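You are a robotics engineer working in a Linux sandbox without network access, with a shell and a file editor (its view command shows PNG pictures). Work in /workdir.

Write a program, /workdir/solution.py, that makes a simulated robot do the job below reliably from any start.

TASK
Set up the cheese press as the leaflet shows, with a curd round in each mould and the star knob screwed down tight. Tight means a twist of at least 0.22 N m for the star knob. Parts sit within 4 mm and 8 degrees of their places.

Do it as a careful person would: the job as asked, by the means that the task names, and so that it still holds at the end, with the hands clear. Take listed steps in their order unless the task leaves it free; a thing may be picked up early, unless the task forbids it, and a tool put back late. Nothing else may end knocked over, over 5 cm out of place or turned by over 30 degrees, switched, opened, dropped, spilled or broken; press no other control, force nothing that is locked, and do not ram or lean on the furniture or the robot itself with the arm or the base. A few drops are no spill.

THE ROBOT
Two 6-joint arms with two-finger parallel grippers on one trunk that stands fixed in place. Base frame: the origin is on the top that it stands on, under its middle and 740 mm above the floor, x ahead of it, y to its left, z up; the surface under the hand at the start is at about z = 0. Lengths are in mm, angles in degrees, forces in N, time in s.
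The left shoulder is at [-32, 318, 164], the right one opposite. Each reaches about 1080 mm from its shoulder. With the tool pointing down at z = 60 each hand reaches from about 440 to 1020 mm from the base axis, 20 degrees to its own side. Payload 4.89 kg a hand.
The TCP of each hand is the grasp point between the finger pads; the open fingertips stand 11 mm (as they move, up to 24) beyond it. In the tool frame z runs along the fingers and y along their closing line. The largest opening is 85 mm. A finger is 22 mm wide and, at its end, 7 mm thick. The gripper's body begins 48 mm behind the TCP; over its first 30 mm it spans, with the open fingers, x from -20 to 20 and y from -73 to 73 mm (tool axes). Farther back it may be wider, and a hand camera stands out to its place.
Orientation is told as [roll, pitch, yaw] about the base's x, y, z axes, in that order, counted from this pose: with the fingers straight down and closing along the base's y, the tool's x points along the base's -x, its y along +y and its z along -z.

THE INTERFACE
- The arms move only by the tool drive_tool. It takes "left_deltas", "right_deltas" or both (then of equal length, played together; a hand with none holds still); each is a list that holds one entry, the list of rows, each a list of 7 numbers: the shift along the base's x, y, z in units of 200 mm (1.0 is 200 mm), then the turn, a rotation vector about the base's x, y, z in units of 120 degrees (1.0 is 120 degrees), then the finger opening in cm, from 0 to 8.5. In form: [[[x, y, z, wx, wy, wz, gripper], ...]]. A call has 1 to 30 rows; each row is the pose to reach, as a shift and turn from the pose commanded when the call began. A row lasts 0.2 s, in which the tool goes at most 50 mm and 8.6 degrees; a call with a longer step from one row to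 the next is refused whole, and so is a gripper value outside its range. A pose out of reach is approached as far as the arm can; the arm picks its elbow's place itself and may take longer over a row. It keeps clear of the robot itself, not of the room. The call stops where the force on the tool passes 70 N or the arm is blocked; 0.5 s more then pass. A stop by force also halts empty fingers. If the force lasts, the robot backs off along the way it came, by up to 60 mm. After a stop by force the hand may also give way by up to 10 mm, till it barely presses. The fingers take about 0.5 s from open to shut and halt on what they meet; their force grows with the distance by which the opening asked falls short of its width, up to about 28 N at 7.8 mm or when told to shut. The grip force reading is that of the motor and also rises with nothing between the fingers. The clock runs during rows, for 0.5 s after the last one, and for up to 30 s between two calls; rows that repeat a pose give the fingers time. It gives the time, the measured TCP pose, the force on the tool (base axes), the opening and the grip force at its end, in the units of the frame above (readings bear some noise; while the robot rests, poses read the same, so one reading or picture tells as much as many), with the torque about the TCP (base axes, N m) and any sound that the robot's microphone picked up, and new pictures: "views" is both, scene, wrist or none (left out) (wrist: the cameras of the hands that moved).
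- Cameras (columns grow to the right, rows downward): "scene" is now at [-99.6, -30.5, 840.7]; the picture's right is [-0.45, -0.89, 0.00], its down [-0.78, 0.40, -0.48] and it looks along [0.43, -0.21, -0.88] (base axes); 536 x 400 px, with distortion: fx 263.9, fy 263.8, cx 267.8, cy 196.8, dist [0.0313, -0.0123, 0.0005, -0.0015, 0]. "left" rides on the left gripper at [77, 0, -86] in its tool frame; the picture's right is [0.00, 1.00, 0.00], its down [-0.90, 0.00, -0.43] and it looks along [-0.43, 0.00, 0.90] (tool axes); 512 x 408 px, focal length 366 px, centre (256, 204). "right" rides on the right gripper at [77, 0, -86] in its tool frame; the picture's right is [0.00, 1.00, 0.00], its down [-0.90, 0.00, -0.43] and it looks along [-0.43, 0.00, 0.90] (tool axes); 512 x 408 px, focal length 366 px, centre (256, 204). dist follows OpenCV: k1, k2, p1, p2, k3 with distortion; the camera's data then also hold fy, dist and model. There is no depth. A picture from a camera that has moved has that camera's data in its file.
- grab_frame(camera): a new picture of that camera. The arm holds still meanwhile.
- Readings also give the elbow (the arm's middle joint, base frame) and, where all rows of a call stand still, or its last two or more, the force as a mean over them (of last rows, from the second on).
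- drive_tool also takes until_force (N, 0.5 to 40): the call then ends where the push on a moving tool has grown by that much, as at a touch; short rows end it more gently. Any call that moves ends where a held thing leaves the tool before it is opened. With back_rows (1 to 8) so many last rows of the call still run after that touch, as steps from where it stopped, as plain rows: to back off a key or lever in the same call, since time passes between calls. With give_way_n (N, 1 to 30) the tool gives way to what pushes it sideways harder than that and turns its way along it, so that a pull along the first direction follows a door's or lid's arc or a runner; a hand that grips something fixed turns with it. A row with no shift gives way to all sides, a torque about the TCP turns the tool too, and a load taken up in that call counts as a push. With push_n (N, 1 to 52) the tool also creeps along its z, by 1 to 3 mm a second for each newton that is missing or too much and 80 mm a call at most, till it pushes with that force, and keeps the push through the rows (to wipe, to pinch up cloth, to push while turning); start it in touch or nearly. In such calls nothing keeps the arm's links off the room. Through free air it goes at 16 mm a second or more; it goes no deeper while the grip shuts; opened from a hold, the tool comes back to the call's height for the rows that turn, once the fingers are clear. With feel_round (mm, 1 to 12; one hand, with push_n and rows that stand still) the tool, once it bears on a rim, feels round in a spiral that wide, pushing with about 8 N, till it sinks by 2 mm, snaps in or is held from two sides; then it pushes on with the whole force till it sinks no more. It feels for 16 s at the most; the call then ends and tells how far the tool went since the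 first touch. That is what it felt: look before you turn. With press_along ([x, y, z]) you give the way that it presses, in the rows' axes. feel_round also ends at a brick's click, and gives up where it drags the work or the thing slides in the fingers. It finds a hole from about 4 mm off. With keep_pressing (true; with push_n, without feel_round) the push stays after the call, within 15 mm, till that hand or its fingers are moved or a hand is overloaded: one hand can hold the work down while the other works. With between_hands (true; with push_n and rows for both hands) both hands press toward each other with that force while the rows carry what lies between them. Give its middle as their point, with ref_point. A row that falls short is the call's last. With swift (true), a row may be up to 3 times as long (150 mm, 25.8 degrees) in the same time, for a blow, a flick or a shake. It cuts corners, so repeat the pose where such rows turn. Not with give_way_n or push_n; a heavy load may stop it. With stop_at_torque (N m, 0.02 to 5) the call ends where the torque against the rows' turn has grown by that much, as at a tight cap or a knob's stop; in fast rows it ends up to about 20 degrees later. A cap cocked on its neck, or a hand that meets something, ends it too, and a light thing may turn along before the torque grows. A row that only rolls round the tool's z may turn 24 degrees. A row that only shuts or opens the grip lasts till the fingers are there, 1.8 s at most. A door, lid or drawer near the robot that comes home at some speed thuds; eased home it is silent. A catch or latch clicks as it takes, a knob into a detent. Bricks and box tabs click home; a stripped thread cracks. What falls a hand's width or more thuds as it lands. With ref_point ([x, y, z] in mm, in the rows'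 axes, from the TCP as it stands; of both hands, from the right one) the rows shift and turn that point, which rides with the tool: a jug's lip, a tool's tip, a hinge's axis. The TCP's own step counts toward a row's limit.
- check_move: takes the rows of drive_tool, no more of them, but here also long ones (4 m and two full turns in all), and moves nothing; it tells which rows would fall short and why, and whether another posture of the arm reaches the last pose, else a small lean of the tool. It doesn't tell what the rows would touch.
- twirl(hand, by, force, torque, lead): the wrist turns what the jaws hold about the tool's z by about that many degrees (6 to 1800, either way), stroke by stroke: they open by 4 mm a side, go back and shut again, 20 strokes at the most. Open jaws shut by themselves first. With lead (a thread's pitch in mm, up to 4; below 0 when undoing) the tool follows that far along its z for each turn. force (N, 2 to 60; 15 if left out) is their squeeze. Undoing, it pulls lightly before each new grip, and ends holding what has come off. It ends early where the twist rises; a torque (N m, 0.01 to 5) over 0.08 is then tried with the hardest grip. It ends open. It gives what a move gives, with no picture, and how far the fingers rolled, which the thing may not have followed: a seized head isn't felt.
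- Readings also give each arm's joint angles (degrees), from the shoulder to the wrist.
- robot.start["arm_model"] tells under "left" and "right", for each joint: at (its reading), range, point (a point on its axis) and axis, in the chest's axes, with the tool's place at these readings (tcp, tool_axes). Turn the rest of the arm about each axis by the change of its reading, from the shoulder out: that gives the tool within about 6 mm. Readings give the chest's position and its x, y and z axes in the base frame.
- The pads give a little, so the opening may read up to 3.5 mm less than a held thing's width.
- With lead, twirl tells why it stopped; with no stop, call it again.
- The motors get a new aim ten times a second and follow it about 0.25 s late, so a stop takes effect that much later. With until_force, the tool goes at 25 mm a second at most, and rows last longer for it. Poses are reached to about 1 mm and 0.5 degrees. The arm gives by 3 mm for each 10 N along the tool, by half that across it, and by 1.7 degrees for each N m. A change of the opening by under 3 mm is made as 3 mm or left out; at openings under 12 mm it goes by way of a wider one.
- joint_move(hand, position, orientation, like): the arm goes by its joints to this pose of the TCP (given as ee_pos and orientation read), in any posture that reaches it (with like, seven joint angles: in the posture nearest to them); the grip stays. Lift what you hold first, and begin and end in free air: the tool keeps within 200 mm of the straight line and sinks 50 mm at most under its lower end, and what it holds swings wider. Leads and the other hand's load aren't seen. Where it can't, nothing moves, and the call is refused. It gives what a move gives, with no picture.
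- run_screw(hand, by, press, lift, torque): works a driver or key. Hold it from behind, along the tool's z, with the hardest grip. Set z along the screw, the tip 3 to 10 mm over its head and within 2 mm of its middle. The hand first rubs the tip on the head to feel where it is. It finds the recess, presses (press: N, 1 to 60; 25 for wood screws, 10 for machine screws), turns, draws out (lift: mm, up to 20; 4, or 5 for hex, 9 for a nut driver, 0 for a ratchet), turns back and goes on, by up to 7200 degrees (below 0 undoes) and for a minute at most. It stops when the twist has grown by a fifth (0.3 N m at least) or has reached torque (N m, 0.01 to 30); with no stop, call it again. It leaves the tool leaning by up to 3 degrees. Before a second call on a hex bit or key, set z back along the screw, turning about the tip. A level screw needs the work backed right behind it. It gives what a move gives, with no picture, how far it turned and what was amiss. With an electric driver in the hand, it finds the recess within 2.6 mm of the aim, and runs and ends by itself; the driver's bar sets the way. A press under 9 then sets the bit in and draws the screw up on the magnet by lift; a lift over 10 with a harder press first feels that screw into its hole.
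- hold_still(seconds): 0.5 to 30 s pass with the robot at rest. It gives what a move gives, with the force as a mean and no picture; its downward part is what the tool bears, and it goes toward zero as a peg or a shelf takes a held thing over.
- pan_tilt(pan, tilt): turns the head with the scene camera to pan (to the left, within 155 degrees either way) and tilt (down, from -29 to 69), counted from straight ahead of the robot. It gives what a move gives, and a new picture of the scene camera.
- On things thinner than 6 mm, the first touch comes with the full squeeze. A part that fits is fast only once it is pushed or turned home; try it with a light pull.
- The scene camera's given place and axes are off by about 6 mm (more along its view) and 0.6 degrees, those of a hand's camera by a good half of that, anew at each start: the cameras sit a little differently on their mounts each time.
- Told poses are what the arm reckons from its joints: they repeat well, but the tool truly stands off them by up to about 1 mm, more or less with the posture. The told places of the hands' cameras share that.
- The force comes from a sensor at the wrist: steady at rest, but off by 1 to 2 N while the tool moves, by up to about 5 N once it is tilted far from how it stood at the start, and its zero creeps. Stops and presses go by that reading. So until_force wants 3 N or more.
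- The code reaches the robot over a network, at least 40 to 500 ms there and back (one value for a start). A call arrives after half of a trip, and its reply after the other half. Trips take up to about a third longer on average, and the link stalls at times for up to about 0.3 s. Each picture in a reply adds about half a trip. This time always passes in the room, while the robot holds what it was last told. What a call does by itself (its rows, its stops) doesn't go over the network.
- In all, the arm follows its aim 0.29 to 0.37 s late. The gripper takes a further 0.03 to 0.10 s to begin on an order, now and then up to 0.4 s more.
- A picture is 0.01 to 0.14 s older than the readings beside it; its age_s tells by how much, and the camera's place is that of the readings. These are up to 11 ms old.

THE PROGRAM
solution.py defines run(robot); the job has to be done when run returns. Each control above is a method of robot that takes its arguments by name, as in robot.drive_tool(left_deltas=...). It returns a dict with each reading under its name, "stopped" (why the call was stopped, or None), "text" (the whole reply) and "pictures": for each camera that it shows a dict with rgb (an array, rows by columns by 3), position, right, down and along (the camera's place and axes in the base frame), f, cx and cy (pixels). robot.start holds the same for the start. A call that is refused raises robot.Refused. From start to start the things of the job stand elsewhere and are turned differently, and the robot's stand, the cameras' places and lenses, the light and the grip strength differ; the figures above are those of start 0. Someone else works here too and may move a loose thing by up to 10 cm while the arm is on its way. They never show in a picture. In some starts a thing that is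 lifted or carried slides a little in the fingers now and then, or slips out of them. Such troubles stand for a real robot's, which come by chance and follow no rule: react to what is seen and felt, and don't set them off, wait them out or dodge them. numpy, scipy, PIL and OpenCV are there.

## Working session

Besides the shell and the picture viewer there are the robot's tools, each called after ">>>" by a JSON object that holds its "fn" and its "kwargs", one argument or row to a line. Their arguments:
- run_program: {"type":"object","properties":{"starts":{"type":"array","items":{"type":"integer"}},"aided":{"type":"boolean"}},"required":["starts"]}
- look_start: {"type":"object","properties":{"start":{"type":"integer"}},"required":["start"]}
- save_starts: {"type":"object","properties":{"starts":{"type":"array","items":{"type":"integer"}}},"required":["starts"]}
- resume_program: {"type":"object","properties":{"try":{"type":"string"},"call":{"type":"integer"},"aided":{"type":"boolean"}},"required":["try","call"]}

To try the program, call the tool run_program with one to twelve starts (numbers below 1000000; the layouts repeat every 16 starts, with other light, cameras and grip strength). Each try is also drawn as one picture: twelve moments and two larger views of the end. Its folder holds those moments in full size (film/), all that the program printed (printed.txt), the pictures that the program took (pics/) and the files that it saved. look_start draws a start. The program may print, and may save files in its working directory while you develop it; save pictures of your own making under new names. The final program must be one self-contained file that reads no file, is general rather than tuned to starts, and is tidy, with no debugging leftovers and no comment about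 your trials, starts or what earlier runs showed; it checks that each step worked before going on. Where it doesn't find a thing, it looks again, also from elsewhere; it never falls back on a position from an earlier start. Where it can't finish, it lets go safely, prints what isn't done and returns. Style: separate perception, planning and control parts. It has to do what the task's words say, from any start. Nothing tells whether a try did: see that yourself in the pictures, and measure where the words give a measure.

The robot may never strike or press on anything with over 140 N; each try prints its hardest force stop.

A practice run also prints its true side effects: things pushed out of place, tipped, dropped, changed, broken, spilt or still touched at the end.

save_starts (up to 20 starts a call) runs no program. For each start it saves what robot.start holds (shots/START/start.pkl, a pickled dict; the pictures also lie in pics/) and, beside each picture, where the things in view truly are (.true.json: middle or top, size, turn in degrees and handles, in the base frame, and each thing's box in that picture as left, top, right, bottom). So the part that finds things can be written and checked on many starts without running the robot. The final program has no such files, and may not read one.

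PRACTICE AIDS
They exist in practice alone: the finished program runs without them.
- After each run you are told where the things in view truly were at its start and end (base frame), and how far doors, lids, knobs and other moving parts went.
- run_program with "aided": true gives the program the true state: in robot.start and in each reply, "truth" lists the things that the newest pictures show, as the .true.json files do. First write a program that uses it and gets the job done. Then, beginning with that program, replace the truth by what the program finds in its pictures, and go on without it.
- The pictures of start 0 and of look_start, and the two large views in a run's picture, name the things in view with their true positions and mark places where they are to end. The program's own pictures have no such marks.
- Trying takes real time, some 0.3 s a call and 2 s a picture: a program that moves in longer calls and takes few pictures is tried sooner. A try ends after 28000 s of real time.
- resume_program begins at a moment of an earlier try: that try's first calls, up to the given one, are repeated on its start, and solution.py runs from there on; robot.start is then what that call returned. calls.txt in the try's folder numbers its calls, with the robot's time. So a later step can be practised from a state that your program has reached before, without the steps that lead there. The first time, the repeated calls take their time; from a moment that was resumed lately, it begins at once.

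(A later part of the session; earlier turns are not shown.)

```bash
cd /workdir/dev; cat src/27_survey.py src/30_grasp.py src/32_press.py src/40_control.py
```

```text
class Survey:
    """Chooses high viewpoints, one after another, until the table has been seen all over."""

    def __init__(self, room, optics):
        self.room, self.optics = room, optics
        steps = np.arange(-1200.0, 1201.0, 30.0)
        cells = at_height(lattice(steps, steps), 0.0)
        from_feet = np.min([np.linalg.norm((cells - FOOT[hand])[:, :2], axis=1) for hand in HANDS], axis=0)
        on_table = room.within_edges(cells).min(axis=1) > 20
        self.cells = cells[on_table & (from_feet > 95) & (from_feet < 950) & (np.hypot(*cells.T[:2]) > 55)]
        self.need = np.ones(len(self.cells))
        self.joints, self.shown = np.zeros((0, 6)), np.zeros((0, len(self.cells)))

    def shown_by(self, camera):
        return camera.shows(self.cells + 10 * UP, 25) & camera.shows(self.cells + 40 * UP, 15)

    def note(self, view, worth=1.0):
        """Lowers the need to see what a view has shown, and most where it shows the bare table."""
        shown = self.shown_by(view)
        bare = view.bare(self.cells[:, None] + at_height(lattice(*[np.arange(-28.0, 29.0, 7.0)] * 2), 0.0)).all(axis=1)
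        self.need[shown & bare] *= 0.05
        self.need[shown] *= 1 - 0.75 * worth

    def prepare(self, hand, other_joints):
        """Lists the postures that look down from high up, and which cells each one shows."""
        spots = self.cells[(self.cells[:, :2] % 90 == 0).all(axis=1)]
        tools = np.array([shift(x, y, 335.0) @ pointing_down(yaw + 30 * (index % 2), 25.0)
                          for index, (x, y, _) in enumerate(spots) for yaw in range(0, 360, 60)])
        joints = joint_angles(hand, tools)
        free = Space(self.room, hand, other_joints=other_joints).travel_margins(joints) > 10
        ones, others, radii = some(arm_capsules(hand, joints[free]), slice(0, 3))
        other_ones, other_others, _ = some(arm_capsules(OTHER[hand], other_joints), slice(0, 3))
        cameras = [Camera(tool @ self.optics[hand].camera_in_tool, self.optics[hand].lens, tool,
                          capsules=[(one, other, radii), (other_ones[0], other_others[0], radii)])
                   for tool, one, other in zip(tools[free], ones, others)]
        self.joints = joints[free]
        self.shown = np.reshape([self.shown_by(camera) for camera in cameras], (-1, len(self.cells)))

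    def next_posture(self, now, least_gain):
        """The posture most worth a picture, if one is left."""
        gains = self.shown @ self.need
        if not (gains > least_gain).any():
            return None
        best = np.argmax(np.where(gains > least_gain, gains / (joint_distance(self.joints, now) + 1200), 0))
        self.shown[joint_distance(self.joints, self.joints[best]) < 100] = False
        return self.joints[best]


def calibration_postures(space, things):
    """Postures that look at one large thing from all round, from near and far."""
    best = np.zeros((0, 6))
    for thing in sorted(things, key=lambda thing: list(INVENTORY).index(thing.kind))[:6]:
        if thing.kind == "leaflet":
            continue
        top, postures = moved(thing.pose, SKINS[thing.kind][:, 2].max() * UP), []
        for sector in range(6):
            tools = np.array([shift(*top) @ pointing_down(60 * sector + yaw) @ shift(-aside, 0, -height)
                              for height in ((70.0, 110.0), (150.0, 110.0))[sector % 2]
                              for aside in (35.0, 0.0, 70.0) for yaw in (0, 20, -20)])
            joints = joint_angles(space.hand, tools)
            postures += list(joints[space.travel_margins(joints) > 5][:1])
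        if len(postures) > len(best):
            best = np.array(postures)
        if len(best) >= 5:
            break
    return best[np.argsort(best[:, 5])]


def viewing_posture(space, hover, load, guides, optics):
    """A posture near a pose from which the tops of some things show past the load."""
    tops = np.vstack([thinned(moved(guide.pose, points[points[:, 2] > points[:, 2].max() - 13]), 20)
                      for guide in guides for points in [EDGES[guide.kind][0]]])
    offsets = lattice([0.0, -35.0, -70.0], [0.0, -30.0, 30.0, -60.0, 60.0])
    ahead = unit(hover[:3, 0] * (1, 1, 0))
    tools = np.array([shift(*(x * ahead + y * np.cross(UP, ahead))) @ hover for x, y in offsets])
    joints, merits = joint_angles(space.hand, tools), -np.linalg.norm(offsets, axis=1) / 400
    for index, tool in enumerate(tools):
        camera = Camera(tool @ optics.camera_in_tool, optics.lens, tool, GRIPS[load.kind].width)
        merits[index] += np.mean(camera.shows(tops, 30) & ~hidden(camera.pose[:3, 3], tops, tool @ load.pose, SHAPES[load.kind], 8.0))
    margins = space.travel_margins(joints, GRIPS[load.kind].width, load)
    return joints[np.argmax(merits - 10 * (margins < min(0, margins[0])))]
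# =============================================================================
# PLANNING: grasps, and the ways to and from them
# =============================================================================

def grip_rule(width, pinch, lowest, approaches, hold, release, most_tilt, sites=((0, 0, 0, 0),)):
    """How a kind is held: its width at the pinch's height, how low the pads go and the openings to use.

    Sites are the x, y and yaw of the hand on the thing, each with a cost.
    """
    return SimpleNamespace(**locals())


PAN_SITES = ([(-32, y, 0, 0) for y in (-44.85, 44.85)] + [(32, y, 0, 8) for y in (-44.85, 44.85)]
             + [(x, 0, 90, 25) for x in (-99.8, 99.8)])
BAR_SITES = [(0, 0, 0, 0), (-30, 0, 0, 14), (-64, 0, 0, 24), (64, 0, 0, 28)]
GRIPS = {"pan": grip_rule(2.3, 15, 5.5, (8,), 0, 8, 15, PAN_SITES),
         "mould": grip_rule(58, 46, 32, (76, 66), 50, 67, 45),
         "curd": grip_rule(48, 42, 35, (68, 57), 41, 57, 15),
         "follower": grip_rule(24, 28, 14, (42, 32), 14, 36, 45),
         "bar": grip_rule(34, 12, 6, (48, 41), 24, 44, 45, BAR_SITES),
         "spring": grip_rule(19, 21, 8, (34, 26), 11, 29, 45),
         "washer": grip_rule(28, 8, 1.8, (42, 35), 18, 36, 15),
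         "knob": grip_rule(45, 16, 4, (62, 54), 35, 56, 30)}
PAD_HALF_WIDTH = 11.0
WAY_SHARES = np.array([0.0, 0.07, 0.17, 0.32, 0.52, 0.75, 1.0])
GOOD_MERIT = 52.0


def grasps(kind, lying=False):
    """Tool poses in a thing's frame with their tilts and costs, the cheapest first."""
    rule, result = GRIPS[kind], []
    for tilt in (45, -45, 90) if lying else range(-rule.most_tilt, rule.most_tilt + 1, 15):
        sine, cosine = abs(np.sin(np.radians(tilt))), np.cos(np.radians(tilt))
        if lying:
            pinch, depth = SHAPES[kind][:, 6].max() / 2, min(10, (rule.width / 2 - 1.2 - PAD_HALF_WIDTH * cosine) / sine)
        else:
            pinch, depth = rule.pinch, (rule.pinch - rule.lowest - PAD_HALF_WIDTH * sine) / cosine
        for x, y, yaw, cost in rule.sites:
            pose = standing(x, y, pinch, yaw) @ pointing_down(0, tilt) @ shift(z=depth - finger_reach(rule.width))
            result.append(SimpleNamespace(pose=pose, tilt=tilt, cost=cost + 0.6 * abs(tilt)))
    return sorted(result, key=lambda grasp: grasp.cost)


def yaws(step):
    return np.array([turn(z=yaw) for yaw in np.arange(0, 360, step)])


def twins(thing):
    """Turns of a thing's frame that leave it looking the same."""
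    turns = yaws(SYMMETRY.get(thing.kind, 15))
    if is_lying(thing) and thing.kind in ("spring", "curd"):
        return np.vstack([turns, shift(z=SHAPES[thing.kind][:, 6].max()) @ turn(x=180) @ turns])
    return turns


def exits(end, load, clear_of=None):
    """Straight moves, with their costs, from a grasp into free air. They lie in the plane between the fingers.

    Off a thing that reaches up to a given height, the move is upright.
    """
    *ends, radius = load.capsule()
    rise = max((clear_of or LOW_TRAVEL) + 12 + radius - moved(end, np.array(ends))[:, 2].min(), LOW_TRAVEL + 32 - end[2, 3])
    if clear_of:
        return [(rise * UP, 0.0)]
    closing = end[:3, 1]
    up = unit(UP - closing * closing[2])
    ahead = np.cross(closing, up)
    lean = np.round(np.degrees(np.arctan2(-end[:3, 2] @ ahead, -end[:3, 2] @ up)))
    angles = {0.0, lean, *np.clip([lean - 35, lean + 35], -50, 50)}
    return [(rise / up[2] * (up + np.tan(np.radians(angle)) * ahead), 0.25 * abs(angle)) for angle in angles]


class Planner:
    """Finds which hand can take a thing where, and how."""

    def __init__(self, room):
        self.room = room
        self.failed = {hand: np.zeros((0, 6)) for hand in HANDS}

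    def best_way(self, space, poses, load, openings, near, clear_of=None):
        """The best straight way between free air and the grasp of a load in one of some poses, or None."""
        ends = poses @ inverse(load.pose)
        level = (np.abs(ends[:, 2, 1]) < 0.25) & (ends[:, 2, 2] < -0.65)
        ways = [SimpleNamespace(end=end, out=out, cost=cost) for end in ends[level] for out, cost in exits(end, load, clear_of)]
        if not ways:
            return None
        tools = np.array([[shift(*(share * way.out)) @ way.end for share in WAY_SHARES] for way in ways])
        joints = joint_angles(space.hand, tools).reshape(len(ways), -1, 6)
        usable = ((joints > JOINT_LOW + 3) & (joints < JOINT_HIGH - 3)).all(axis=(1, 2))
        rows = np.flatnonzero(usable & (joint_distance(joints[:, :1], self.failed[space.hand]) > 60).all(axis=1))
        if not len(rows):
            return None
        margins = space.margins(arm_capsules(space.hand, joints[rows].reshape(-1, 6)), slice(1, 7)).reshape(len(rows), -1)
        margins = np.minimum(margins.min(axis=1), 30 + 2 * space.travel_margins(joints[rows, -1], openings[0], load).clip(None, 0))
        hopes = margins / 2 + 24 - joint_distance(joints[rows, -1], near) / 150 - [ways[row].cost for row in rows]
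        best = None
        for hope, row in sorted(zip(hopes[margins > 0], rows[margins > 0]), reverse=True):
            for opening, cost in zip(openings, (0, 10)):
                if best and hope - cost <= best.merit:
                    break
                gap = space.hand_gap(tools[row], hand_slabs(GRIPS[load.kind].width, opening))
                if gap > 1.5 and not clear_of:
                    gap = min(gap, 2 * space.load_gap(tools[row, 1:], load))
                merit = hope - cost - 2 * max(0.0, 12 - gap)
                if gap > 1.5 and (best is None or merit > best.merit):
                    best = SimpleNamespace(**vars(ways[row]), joints=joints[row], opening=opening, merit=merit, gap=gap)
        return best

    def pick(self, space, thing, grasp, near):
        load = Thing(thing.kind, inverse(grasp.pose))
        return self.best_way(space, thing.pose @ twins(thing), load, GRIPS[thing.kind].approaches, near)

    def place(self, space, load, goal, near):
        return self.best_way(space, goal.poses, load, [GRIPS[load.kind].release], near, goal.clear_of)

    def direct(self, thing, goal, postures, instead_of=None):
        """The best plan to take a thing straight to a goal, or None."""
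        spaces, best = [Space(self.room, hand, [instead_of or thing]) for hand in HANDS], None
        for grasp in grasps(thing.kind, is_lying(thing)):
            if best and best.merit > GOOD_MERIT - grasp.cost + 8 * (grasp.cost == best.grasp.cost):
                break
            for space in spaces if thing.kind != "knob" or not grasp.tilt else ():
                pick = self.pick(space, thing, grasp, postures[space.hand])
                place = pick and self.place(space, Thing(thing.kind, inverse(grasp.pose)), goal, pick.joints[-1])
                if place and (best is None or pick.merit + place.merit - grasp.cost > best.merit):
                    best = SimpleNamespace(thing=thing, hand=space.hand, grasp=grasp, pick=pick, place=place, goal=goal,
                                           merit=pick.merit + place.merit - grasp.cost)
        return best

    def rests(self, kind, hands, attitude, without=()):
        """Goals on the bare table with room for a thing in some attitude, the handiest for some hands first."""
        spots, size = at_height(self.room.bare_cells, 0.0), SKINS[kind][:, 0].max()
        room = cKDTree(self.room.obstacles(without).data[:, :2]).query(spots[:, :2])[0]
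        room = np.minimum(room, self.room.within_edges(spots).min(axis=1) - 30) - size
        reaches = np.array([np.linalg.norm((spots - FOOT[hand])[:, :2], axis=1) for hand in hands])
        costs = (np.abs(reaches - 560) - 180).clip(0).sum(axis=0) + 3 * (70 - room).clip(0)
        costs += 0.15 * np.linalg.norm(spots - self.room.all("base")[0].pose[:3, 3], axis=1)
        order = np.argsort(costs)
        return [SimpleNamespace(poses=shift(*spot) @ yaws(15) @ attitude, clear_of=None, side=None)
                for spot in spots[order][room[order] > 15][:12]]

    def staged(self, thing, goal, postures):
        """A plan to set a thing down where it is easier to take, or None."""
        spaces = {hand: Space(self.room, hand, [thing]) for hand in HANDS}
        plain = Thing(thing.kind, inverse(grasps(thing.kind)[0].pose))
        takers = [hand for hand in HANDS if self.place(spaces[hand], plain, goal, postures[hand])]
        picks = [(pick.merit - grasp.cost, hand, grasp, pick) for grasp in grasps(thing.kind, is_lying(thing)) for hand in HANDS
                 for pick in [self.pick(spaces[hand], thing, grasp, postures[hand])] if pick]
        for merit, hand, grasp, pick in sorted(picks, key=lambda entry: -entry[0])[:4]:
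            load, stays_lying = Thing(thing.kind, inverse(grasp.pose)), grasp.tilt == 90
            attitude = shift(*-thing.middle[:2], -thing.points()[:, 2].min()) @ pick.end @ load.pose if stays_lying else np.eye(4)
            for rest in self.rests(thing.kind, {hand, hand if hand in takers else OTHER[hand]}, attitude, [thing]):
                place = self.place(spaces[hand], load, rest, pick.joints[-1])
                if place and (stays_lying or self.direct(Thing(thing.kind, place.end @ load.pose), goal, postures, thing)):
                    return SimpleNamespace(thing=thing, hand=hand, grasp=grasp, pick=pick, place=place, goal=rest, merit=merit)
        return None
# =============================================================================
# PLANNING: what goes where on the press
# =============================================================================

STEPS = ("pan", "mould", "mould", "curd", "curd", "follower", "follower", "bar", "spring", "washer", "knob")
SEAT_HEIGHT = {"pan": 25.0, "mould": 29.0, "curd": 32.5, "follower": 78.5,
               "bar": 112.5, "spring": 128.5, "washer": 158.5, "knob": 167.0}
ENTRY_HEIGHT = {"mould": 37.0, "curd": 85.0, "follower": 85.0}
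RELEASE_ABOVE_SEAT = {"curd": 19.0, "knob": 8.0}


class Press:
    """The base and the parts that are on it so far."""

    def __init__(self):
        self.base = None
        self.parts = {}

    def sides(self, kind):
        """The free places for a kind: either side of the post, or on it."""
        return [side for side in ((-1, 1) if STEPS.count(kind) == 2 else (0,)) if (kind, side) not in self.parts]

    def guides(self, kind, side):
        """The things that a part has to fit onto or into."""
        if kind == "mould":
            return [self.parts["pan", 0]]
        if kind in ("curd", "follower"):
            return [self.parts["mould", side]]
        return [self.base] + ([self.parts["follower", -1], self.parts["follower", 1]] if kind == "bar" else [])

    def seat(self, kind, side):
        """The pose in which a part belongs."""
        guides = self.guides(kind, side)
        x, y, _ = moved(guides[0].pose, np.array([side * SEAT_OFFSET * (kind == "mould"), 0.0, 0.0]))
        yaw = yaw_of(self.base.pose)
        if kind == "bar":
            along = guides[2].pose[:2, 3] - guides[1].pose[:2, 3]
            yaw = np.degrees(np.arctan2(along[1], along[0]))
        return standing(x, y, self.base.pose[2, 3] + SEAT_HEIGHT[kind], yaw)

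    def goal(self, kind, side):
        """The poses in which the hand may let go of a part."""
        pose = shift(z=RELEASE_ABOVE_SEAT.get(kind, 0.0)) @ self.seat(kind, side)
        return SimpleNamespace(poses=pose @ yaws(180 if kind in ("pan", "bar") else 15), clear_of=POST_TOP, side=side)
# =============================================================================
# CONTROL
# =============================================================================

class Arms:
    """Moves the two arms and keeps their latest readings."""

    def __init__(self, robot):
        self.robot, self.reading = robot, robot.start
        self.opening = dict.fromkeys(HANDS, WIDE_OPEN)
        self.optics = {camera: Optics(picture, self.pose(camera) if camera in HANDS else np.eye(4))
                       for camera, picture in robot.start["pictures"].items()}

    def call(self, control, **arguments):
        try:
            self.reading = {**self.reading, "stopped": None, **getattr(self.robot, control)(**arguments)}
        except self.robot.Refused as refusal:
            raise Trouble(f"{control} was refused: {refusal}") from refusal
        return self.reading

    def pose(self, hand):
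        pose = shift(*self.reading[hand + "_ee_pos"])
        pose[:3, :3] = Rotation.from_euler("xyz", self.reading[hand + "_orientation"], degrees=True).as_matrix()
        return pose @ pointing_down()

    def joints(self, hand):
        return np.delete(np.array(self.reading[hand + "_joint angles"], float), 2)

    def width(self, hand):
        return self.reading[hand + "_grip_width"]

    def drive(self, hand, poses, **options):
        """One call that takes the tool through poses. Tells why it was stopped, if it was."""
        start = self.pose(hand)
        rows = np.column_stack([(poses[:, :3, 3] - start[:3, 3]) / 200, turn_between(start, poses) / 120,
                                np.full(len(poses), self.opening[hand] / 10)])
        return self.call("drive_tool", **{hand + "_deltas": [rows.tolist()]}, **options)["stopped"]

    def play(self, hand, poses):
        """Takes the tool through any number of poses, and checks that it got there."""
        while len(poses):
            swings = np.linalg.norm(turn_between(np.concatenate([[self.pose(hand)], poses[:-1]]), poses), axis=1)
            count = min(30, np.searchsorted(np.cumsum(swings), 165.0))
            stopped = self.drive(hand, poses[:count])
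            reached, wanted, poses = self.pose(hand), poses[count - 1], poses[count:]
            if stopped:
                raise Trouble(f"the {hand} arm was stopped: {stopped}")
            if np.linalg.norm((reached - wanted)[:3, 3]) > 5 or np.linalg.norm(turn_between(reached, wanted)) > 2.5:
                raise FellShort(f"the {hand} arm fell short")

    def line(self, hand, pose, step=45.0):
        self.play(hand, steps_between(self.pose(hand), pose, step))

    def feel(self, hand, pose, force, step=5.0):
        """Goes slowly towards a pose until the hand is pushed with a force. Tells how far off it then is."""
        poses = steps_between(self.pose(hand), pose, step)
        for first in range(0, len(poses), 30):
            if self.drive(hand, poses[first:first + 30], until_force=force):
                break
        return np.linalg.norm((self.pose(hand) - pose)[:3, 3])

    def feel_round(self, hand, radius, force=8.0):
        """Feels in a spiral for the hole that the load bears beside, and pushes it down into it."""
        self.drive(hand, self.pose(hand)[None], feel_round=radius, push_n=force, press_along=[0, 0, -1])

    def follow(self, hand, postures):
        """Goes through postures in straight joint moves."""
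        legs = [np.linspace(one, other, int(joint_distance(one, other) / 2) + 2)
                for one, other in zip(postures, postures[1:])]
        tools = tool_poses(hand, np.vstack(legs))
        rows = np.maximum(np.linalg.norm(np.diff(tools[:, :3, 3], axis=0), axis=1) / 42,
                          np.linalg.norm(turn_between(tools[:-1], tools[1:]), axis=1) / 7.4).cumsum()
        eased = np.concatenate([[0.4], np.arange(1.1, rows[-1] - 0.4), [rows[-1] - 0.4]]).clip(0, rows[-1])
        self.play(hand, tools[np.append(np.searchsorted(rows, np.sort(eased)) + 1, -1)])

    def grip(self, hand, opening):
        self.opening[hand] = float(np.clip(opening, 0, WIDE_OPEN))
        self.drive(hand, self.pose(hand)[None])

    def twirl(self, hand, angle, torque, lead):
        """Turns what is between the fingers, and ends with them open. Tells why it stopped early, if it did."""
        stopped = self.call("twirl", hand=hand, by=angle, force=25, torque=torque, lead=lead)["stopped"]
        self.opening[hand] = self.width(hand)
        return stopped

    def surroundings(self, hand):
        """What of the robot may stand in a camera's view."""
        links = [some(arm_capsules(arm, self.joints(arm)), slice(0, 5 if arm == hand else None)) for arm in HANDS]
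        return [(ones[0], others[0], radii) for ones, others, radii in links]

    def view(self, camera):
        """The view in the latest reply."""
        hand = {"tool": self.pose(camera), "opening": self.width(camera)} if camera in HANDS else {}
        return self.optics[camera].view(self.reading["pictures"][camera], capsules=self.surroundings(camera), **hand)

    def look(self, hand):
        self.call("grab_frame", camera=hand)
        return self.view(hand)

    def look_round(self, pan, tilt):
        self.call("pan_tilt", pan=pan, tilt=tilt)
        return self.view("scene")
```

```bash
cd /workdir/dev; cat src/45_moves.py src/50_scout.py src/55_handle.py src/60_job.py
```

```text
def densely(postures, step=80.0):
    """Postures all along the straight joint moves through some postures."""
    return np.vstack([np.linspace(one, other, int(joint_distance(one, other) / step) + 2)
                      for one, other in zip(postures, postures[1:])])


def busy_postures(hand):
    """Postures all over the middle of the table, where both arms work."""
    joints = joint_angles(hand, np.array([shift(x, y, 200) @ pointing_down(yaw)
                                          for x, y, yaw in lattice([300, 600], [-200, 0, 200], [-60, 60])]))
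    return joints[np.isfinite(joints).all(axis=1)]


class Mover:
    """Takes the arms about the room, and each one out of the other's way."""

    def __init__(self, arms, room):
        self.arms, self.room = arms, room
        self.load = dict.fromkeys(HANDS)

    def space(self, hand, without=()):
        return Space(self.room, hand, without, self.arms.joints(OTHER[hand]))

    def route(self, space, goal, caution=0.0):
        hand = space.hand
        return space.route(self.arms.joints(hand), goal, self.arms.opening[hand], self.load[hand], caution)

    def go(self, hand, goal):
        """Takes an arm to a posture, round the other arm as that stands."""
        for caution in (0.0, 12.0, 24.0):
            if joint_distance(self.arms.joints(hand), goal) < 2:
                return
            try:
                return self.arms.follow(hand, self.route(self.space(hand), goal, caution))
            except FellShort:
                note("fell short", hand, self.arms.joints(hand), self.arms.joints(OTHER[hand]), goal)
        raise FellShort(f"the {hand} arm did not get through")

    def travel(self, hand, goal):
        """Takes an arm to a posture, with the other arm folded away first if it is in the way."""
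        self.make_room(hand, densely(self.route(Space(self.room, hand), goal)))
        self.go(hand, goal)

    def make_room(self, hand, postures):
        """Folds the other arm away if it stands too near to postures of this one."""
        other, wanted = OTHER[hand], arm_capsules(hand, postures, WIDE_OPEN, self.load[hand])
        now = self.arms.joints(other)
        gap = arm_gaps(other, now[None], wanted)[0]
        if gap > 40:
            return
        rests = folded(np.arange(-160.0, 161.0, 16.0), [np.clip(now[5], -120, 120)])
        rests = rests[self.space(other).travel_margins(rests, self.arms.opening[other], self.load[other]) > 5]
        gaps = arm_gaps(other, rests, wanted)
        merits = 25 * gaps.clip(None, 44) + 3 * gaps.clip(None, 80) + arm_gaps(other, rests, arm_capsules(hand, busy_postures(hand))).clip(None, 120)
        order = np.argsort(joint_distance(rests, now) / 40 + 3 * (rests[:, 0] - 10).clip(0) - merits)
        for rest in rests[order][gaps[order] > gap + 10][:3]:
            try:
                note("rest", other, rest, round(gap))
                return self.go(other, rest)
            except Trouble as trouble:
                print(f"A rest was left out: {trouble}.")
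class Scout:
    """Looks the table over with the cameras and fills the room with what it finds."""

    def __init__(self, arms, mover):
        self.arms, self.mover, self.room = arms, mover, mover.room

    def view_from(self, hand, posture):
        """A list of the view from a posture; it is empty if the arm cannot get there."""
        try:
            self.mover.go(hand, posture)
        except Trouble as trouble:
            print(f"A viewpoint was left out: {trouble}.")
            return []
        return [self.arms.look(hand)]

    def tour(self, hand, survey, least_gain):
        """One hand's pictures from high up."""
        views = []
        self.mover.make_room(hand, busy_postures(hand))
        survey.prepare(hand, self.arms.joints(OTHER[hand]))
        while (posture := survey.next_posture(self.arms.joints(hand), least_gain)) is not None:
            for view in self.view_from(hand, posture):
                survey.note(view)
                views.append(view)
        return views

    def lacking(self):
        return [kind for kind, (count, _) in INVENTORY.items()
                if kind not in SUPPORTS and len(self.room.all(kind)) < count]

    def survey(self, overviews):
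        """Looks, and looks again from elsewhere, until nothing is lacking. Then maps the rest of the table."""
        survey, views = Survey(self.room, self.arms.optics), {hand: [] for hand in HANDS}
        for view in overviews:
            survey.note(view, worth=0.0)
        for least_gain in (7.0, 1.2, 0.4):
            for hand in HANDS:
                views[hand] += self.tour(hand, survey, least_gain)
            table = take_stock(self.room, views["left"] + views["right"], overviews)
            for hand in filter(views.get, HANDS):
                self.arms.optics[hand].mount = calibrate(views[hand], self.room.things)
            if not self.lacking():
                break
            survey.need = np.maximum(survey.need, 0.03)
        self.room.clutter, self.room.bare_cells = table.clutter(self.room.things), table.open_cells()
        if self.room.all("leaflet"):
            self.room.travel_height = LOW_TRAVEL

    def calibrate(self, hand):
        """Finds exactly where a hand's camera sits, from views all round a large thing."""
        postures = calibration_postures(Space(self.room, hand), self.room.things)
        if len(postures) > 2:
            self.mover.make_room(hand, densely(np.vstack([self.arms.joints(hand), postures])))
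            order = -1 if self.arms.joints(hand)[5] > 0 else 1
            views = [view for posture in postures[::order] for view in self.view_from(hand, posture)]
            if len(views) > 2:
                self.arms.optics[hand].mount = calibrate(views, self.room.things)

    def find(self, place, first_hand):
        """Looks for what is lacking, first near a place and then all over the table."""
        survey, views = Survey(self.room, self.arms.optics), []
        distances = np.linalg.norm((survey.cells - place)[:, :2], axis=1)
        for radius in (150.0, 400.0, np.inf):
            survey.need = np.where(distances < radius, np.maximum(survey.need * bool(views), 0.3), 0.0)
            for hand in (first_hand, OTHER[first_hand]):
                more = self.tour(hand, survey, 1.5)
                views += more
                if more:
                    take_stock(self.room, views)
                    note("find", radius, hand, len(views), self.lacking())
                if not self.lacking():
                    return
class Handler:
    """Takes things, keeps an eye on them in the fingers and sets them down."""

    def __init__(self, arms, mover, planner):
        self.arms, self.mover, self.room, self.planner = arms, mover, mover.room, planner
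        self.way_back = dict.fromkeys(HANDS)
        self.last_loss = None

    def held(self, hand):
        load = self.mover.load[hand]
        return Thing(load.kind, self.arms.pose(hand) @ load.pose)

    def go_in(self, hand, hover):
        """Goes to where a straight way down begins, and keeps that pose to come back to."""
        self.arms.line(hand, hover)
        self.way_back[hand] = hover

    def come_out(self, hand):
        """Goes back along the straight way, if the hand is on one."""
        if self.way_back[hand] is not None:
            self.arms.line(hand, self.way_back[hand], 18.0)
            self.way_back[hand] = None

    def forget(self, hand, thing):
        """Notes that a thing has to be looked for."""
        self.last_loss = thing.middle, hand
        if thing in self.room.things:
            self.room.things.remove(thing)

    def take(self, plan):
        """Grips a thing. Tells if it did, rather than finding that the plan no longer fits."""
        arms, hand, thing = self.arms, plan.hand, plan.thing
        self.mover.make_room(hand, np.vstack([plan.pick.joints, plan.place.joints]))
        arms.opening[hand] = plan.pick.opening
        self.mover.travel(hand, plan.pick.joints[-1])
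        grasp, planned = inverse(thing.pose) @ plan.pick.end, thing.points()
        if not locate(thing, [arms.look(hand)], self.room.things):
            self.forget(hand, thing)
            raise Trouble(f"the {thing.kind} is not where it was seen")
        change = np.linalg.norm(thing.points() - planned, axis=1).max()
        note("hover", thing.kind, round(change, 1), thing.pose[:3, 3], round(tilt_of(thing.pose), 1))
        if change > np.clip(plan.pick.gap - 1.5, 2.0, 6.0):
            return False
        self.go_in(hand, shift(*plan.pick.out) @ thing.pose @ grasp)
        if arms.feel(hand, thing.pose @ grasp, 5.0) > 2.0:
            raise Trouble(f"the hand was stopped on its way to the {thing.kind}")
        if not is_still_there(thing, arms.look(hand), self.room.things):
            raise Trouble(f"the {thing.kind} is not between the fingers")
        in_hand = inverse(arms.pose(hand)) @ thing.pose @ grasp @ inverse(plan.grasp.pose)
        arms.grip(hand, GRIPS[thing.kind].hold)
        if not self.width_fits(hand, thing.kind):
            width = arms.width(hand)
            arms.grip(hand, plan.pick.opening)
            raise Trouble(f"the fingers closed to {width:.0f} mm on the {thing.kind}")
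        self.room.things.remove(thing)
        self.mover.load[hand] = Thing(thing.kind, shift(y=(inverse(plan.grasp.pose) - in_hand)[1, 3]) @ in_hand)
        return True

    def width_fits(self, hand, kind):
        rule = GRIPS[kind]
        return (rule.hold - 3.5 if kind == "curd" else max(1.2, rule.width - 4.5)) < self.arms.width(hand) < rule.width + 3

    def check_load(self, hand):
        """Measures how the load sits in the fingers, and gives the view. A load that is gone is forgotten."""
        load, view = self.mover.load[hand], self.arms.look(hand)
        share, pose = place_in_hand(load, view)
        if share < 0.25 or not self.width_fits(hand, load.kind):
            self.forget(hand, self.held(hand))
            self.mover.load[hand] = None
            raise Trouble(f"the {load.kind} has slipped out of the fingers")
        load.pose = pose
        return view

    def way_to(self, hand, goal):
        """The straight way down to a goal for the load as it sits now, or None."""
        return self.planner.place(Space(self.room, hand), self.mover.load[hand], goal, self.arms.joints(hand))

    def let_go(self, hand):
        """Opens the fingers and gives the thing that was held."""
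        thing = self.held(hand)
        self.arms.grip(hand, max(GRIPS[thing.kind].release, self.arms.opening[hand]))
        self.mover.load[hand] = None
        return thing

    def set_down(self, hand, goals):
        """Sets the load down at the first of some goals on the table that it can be taken to."""
        arms, load = self.arms, self.mover.load[hand]
        way = next(filter(None, (self.way_to(hand, goal) for goal in goals)), None)
        if way is None:
            raise Trouble(f"there is no room to set the {load.kind} down")
        pose = way.end @ load.pose
        self.mover.travel(hand, way.joints[-1])
        self.check_load(hand)
        end = pose @ inverse(load.pose)
        self.go_in(hand, shift(*way.out) @ end)
        if arms.feel(hand, shift(*10 * unit(way.out)) @ end, 4.0) > 2.0:
            raise Trouble(f"something is in the way of the {load.kind}")
        arms.feel(hand, shift(z=-2.0) @ end, 3.0, 1.5)
        self.room.things.append(Thing(self.let_go(hand).kind, pose))
        self.come_out(hand)


TIGHT = 0.35
THREAD_LEAD = 1.5


class Fitter:
    """Puts held parts into the press."""

    def __init__(self, arms, handler, press):
        self.arms, self.handler, self.press = arms, handler, press
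        self.mover, self.room = handler.mover, handler.room

    def find_guides(self, hand, guides, view):
        """Measures where the things are that the load has to fit."""
        others, before = self.room.things + [self.handler.held(hand)], [guide.pose for guide in guides]
        shares = fit(guides, [upright_spread(guide.kind, 3.0, 0.5, 0.05) for guide in guides], [view], others, COARSE_TO_FINE)
        note("guides", np.round(shares, 2), [(guide.pose - pose)[:3, 3] for guide, pose in zip(guides, before)])
        for guide, share, pose in zip(guides, shares, before):
            guide.pose = guide.pose if share > 0.4 else pose
        if shares[0] <= 0.4:
            raise Trouble(f"the {guides[0].kind} is not as it was")

    def insert(self, hand, side):
        """Lowers the load onto its seat and lets go."""
        arms, handler, press, load = self.arms, self.handler, self.press, self.mover.load[hand]
        kind, guides = load.kind, press.guides(load.kind, side)
        way = handler.way_to(hand, press.goal(kind, side))
        if way is None or kind == "knob" and way.end[2, 2] > -0.995:
            raise Trouble(f"the {kind} sits badly in the fingers")
        twin = turn(z=yaw_of(inverse(press.seat(kind, side)) @ way.end @ load.pose))
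        self.mover.make_room(hand, way.joints)
        self.mover.travel(hand, viewing_posture(self.mover.space(hand), shift(*way.out) @ way.end, load, guides, arms.optics[hand]))
        self.find_guides(hand, guides, handler.check_load(hand))
        seat = press.seat(kind, side) @ twin
        entry, depth = ENTRY_HEIGHT.get(kind, POST_TOP) - SEAT_HEIGHT[kind], RELEASE_ABOVE_SEAT.get(kind, 0.0)

        def above(height):
            return shift(z=height) @ seat @ inverse(load.pose)

        handler.go_in(hand, above(depth + way.out[2]))
        if arms.feel(hand, above(entry + 10), 5.0) > 2.0:
            raise Trouble(f"something is in the way of the {kind}")
        handler.check_load(hand)
        arms.line(hand, above(entry + 5))
        self.lower(hand, seat, max(entry - 9, depth), 1.5)
        if entry - 9 > depth + 10:
            self.lower(hand, seat, depth + 10, 5.0)
        self.lower(hand, seat, depth, 1.5, overshoot=0.0 if kind == "curd" else 2.0)
        if kind == "knob":
            self.tighten(hand)
        handler.let_go(hand)
        handler.come_out(hand)

    def lower(self, hand, seat, height, step, overshoot=0.0):
        """Lowers the load straight down to a height above its seat, feeling round where it catches."""
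        def still_to_go():
            return self.handler.held(hand).pose[2, 3] - seat[2, 3] - height

        kind = self.mover.load[hand].kind
        for attempts_left in (2, 1, 0):
            if still_to_go() + overshoot > 0.5:
                self.arms.feel(hand, shift(z=-still_to_go() - overshoot) @ self.arms.pose(hand), 3.0 + step, step)
            note("lowered", height, round(still_to_go(), 1))
            if still_to_go() < (5.0 if kind in ("pan", "curd") else 3.0):
                return
            if kind == "curd" or not attempts_left:
                raise Trouble(f"the {kind} does not go in")
            self.arms.feel_round(hand, 4.0)

    def tighten(self, hand):
        """Screws the knob down until the twist has twice risen to what is tight."""
        arms, post, stops = self.arms, self.press.base.pose[:2, 3], 0
        for angle in (360, *[1800] * 8):
            stopped = arms.twirl(hand, angle, TIGHT, THREAD_LEAD)
            stops = stops + 1 if stopped and "torque asked" in stopped else 0
            if stops == 2:
                return
            pose = arms.pose(hand)
            arms.line(hand, shift(*post, pose[2, 3]) @ pointing_down(yaw_of(pose) + 180))
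        raise Trouble("the knob does not get tight")

    def confirm(self, hand, kind, side):
        """Looks whether a part sits in its place, and enters it there if so."""
        seat, view = self.press.seat(kind, side), self.arms.look(hand)
        parts = [Thing(kind, seat @ turn(z=yaw)) for yaw in (range(0, 60, 10) if kind == "knob" else (0,))]
        shares = [fit([part], [upright_spread(kind, 2.0, 0.7, 0.5)], [view], self.room.things, COARSE_TO_FINE[2:])[0] for part in parts]
        part = parts[np.argmax(shares)]
        note("placed", round(max(shares), 2), (part.pose - seat)[:3, 3], turn_between(seat, part.pose))
        if max(shares) < 0.4 or np.linalg.norm((part.pose - seat)[:3, 3]) > 4.5:
            return False
        part.pose = standing(*part.pose[:2, 3], seat[2, 3], yaw_of(part.pose))
        self.room.things.append(part)
        self.press.parts[kind, side] = part
        return True
# =============================================================================
# THE JOB
# =============================================================================

class Job:
    """Sets up the press, step by step."""

    def __init__(self, robot):
        self.arms = Arms(robot)

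    def prepare(self):
        """Finds the table and everything on it, and where the hands' cameras sit."""
        overviews = [self.arms.view("scene")]
        for hand in HANDS:
            pose = self.arms.pose(hand)
            self.arms.line(hand, shift(z=max(0.0, 340 - pose[2, 3])) @ pose)
        overviews += [self.arms.look_round(pan, 55) for pan in (-60, 55)]
        self.equip(Room(find_table(overviews)))
        self.scout.survey(overviews)
        if not self.room.all("base"):
            raise Trouble("the press base was not found")
        for hand in HANDS[::-1]:
            self.scout.calibrate(hand)
        self.press.base = self.room.all("base")[0]

    def equip(self, room):
        self.room, self.press = room, Press()
        self.mover, self.planner = Mover(self.arms, room), Planner(room)
        self.scout, self.handler = Scout(self.arms, self.mover), Handler(self.arms, self.mover, self.planner)
        self.fitter = Fitter(self.arms, self.handler, self.press)

    def loose(self, kind):
        return [thing for thing in self.room.all(kind) if thing not in self.press.parts.values()]

    def plan(self, kind):
        """The best plan to take a part of some kind to the press, or else to a handier place."""
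        if self.handler.last_loss or not self.loose(kind):
            place, hand = self.handler.last_loss or (self.press.base.middle, "left")
            self.handler.last_loss = None
            self.scout.find(place, hand)
        if not self.loose(kind):
            raise Trouble(f"the {kind} was not found")
        postures = {hand: self.arms.joints(hand) for hand in HANDS}
        tasks = [(thing, self.press.goal(kind, side)) for thing in self.loose(kind) for side in self.press.sides(kind)]
        for way in (self.planner.direct, self.planner.staged):
            plans = [plan for thing, goal in tasks if (plan := way(thing, goal, postures))]
            if plans:
                return max(plans, key=lambda plan: plan.merit)
        raise Trouble(f"no hand can take the {kind}")

    def deliver(self, plan):
        """Takes a gripped part to its goal. Tells whether it then sits in the press."""
        hand, kind, side = plan.hand, plan.thing.kind, plan.goal.side
        for _ in range(3):
            try:
                self.handler.come_out(hand)
                self.handler.check_load(hand)
                if side is None:
                    self.handler.set_down(hand, [plan.goal])
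                    return False
                self.fitter.insert(hand, side)
            except Trouble as trouble:
                print(f"Trying again: {trouble}.")
            if not self.mover.load[hand]:
                break
        self.free(hand)
        if side is not None and self.fitter.confirm(hand, kind, side):
            self.handler.last_loss = None
            return True
        if len(self.room.all(kind)) < STEPS.count(kind) and not self.handler.last_loss:
            self.handler.last_loss = self.arms.pose(hand)[:3, 3], hand
        return False

    def free(self, hand):
        """Gets a hand out into free air, and sets down on the table whatever it holds."""
        self.handler.come_out(hand)
        load = self.mover.load[hand]
        if load:
            self.handler.set_down(hand, self.planner.rests(load.kind, [hand], np.eye(4)))

    def step(self, kind):
        for _ in range(10):
            try:
                for hand in HANDS:
                    self.free(hand)
                plan = self.plan(kind)
                note("plan", kind, plan.hand, plan.grasp.tilt, plan.goal.side, round(plan.pick.gap), round(plan.merit))
                if self.handler.take(plan) and self.deliver(plan):
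                    return
            except Trouble as trouble:
                print(f"Trying again: {trouble}.")
        raise Trouble(f"the {kind} could not be fitted")

    def do(self):
        self.prepare()
        for kind in STEPS[len(self.press.parts):]:
            self.step(kind)


def run(robot):
    try:
        Job(robot).do()
        print("Done.")
    except Trouble as trouble:
        print(f"Not done: {trouble}.")
```

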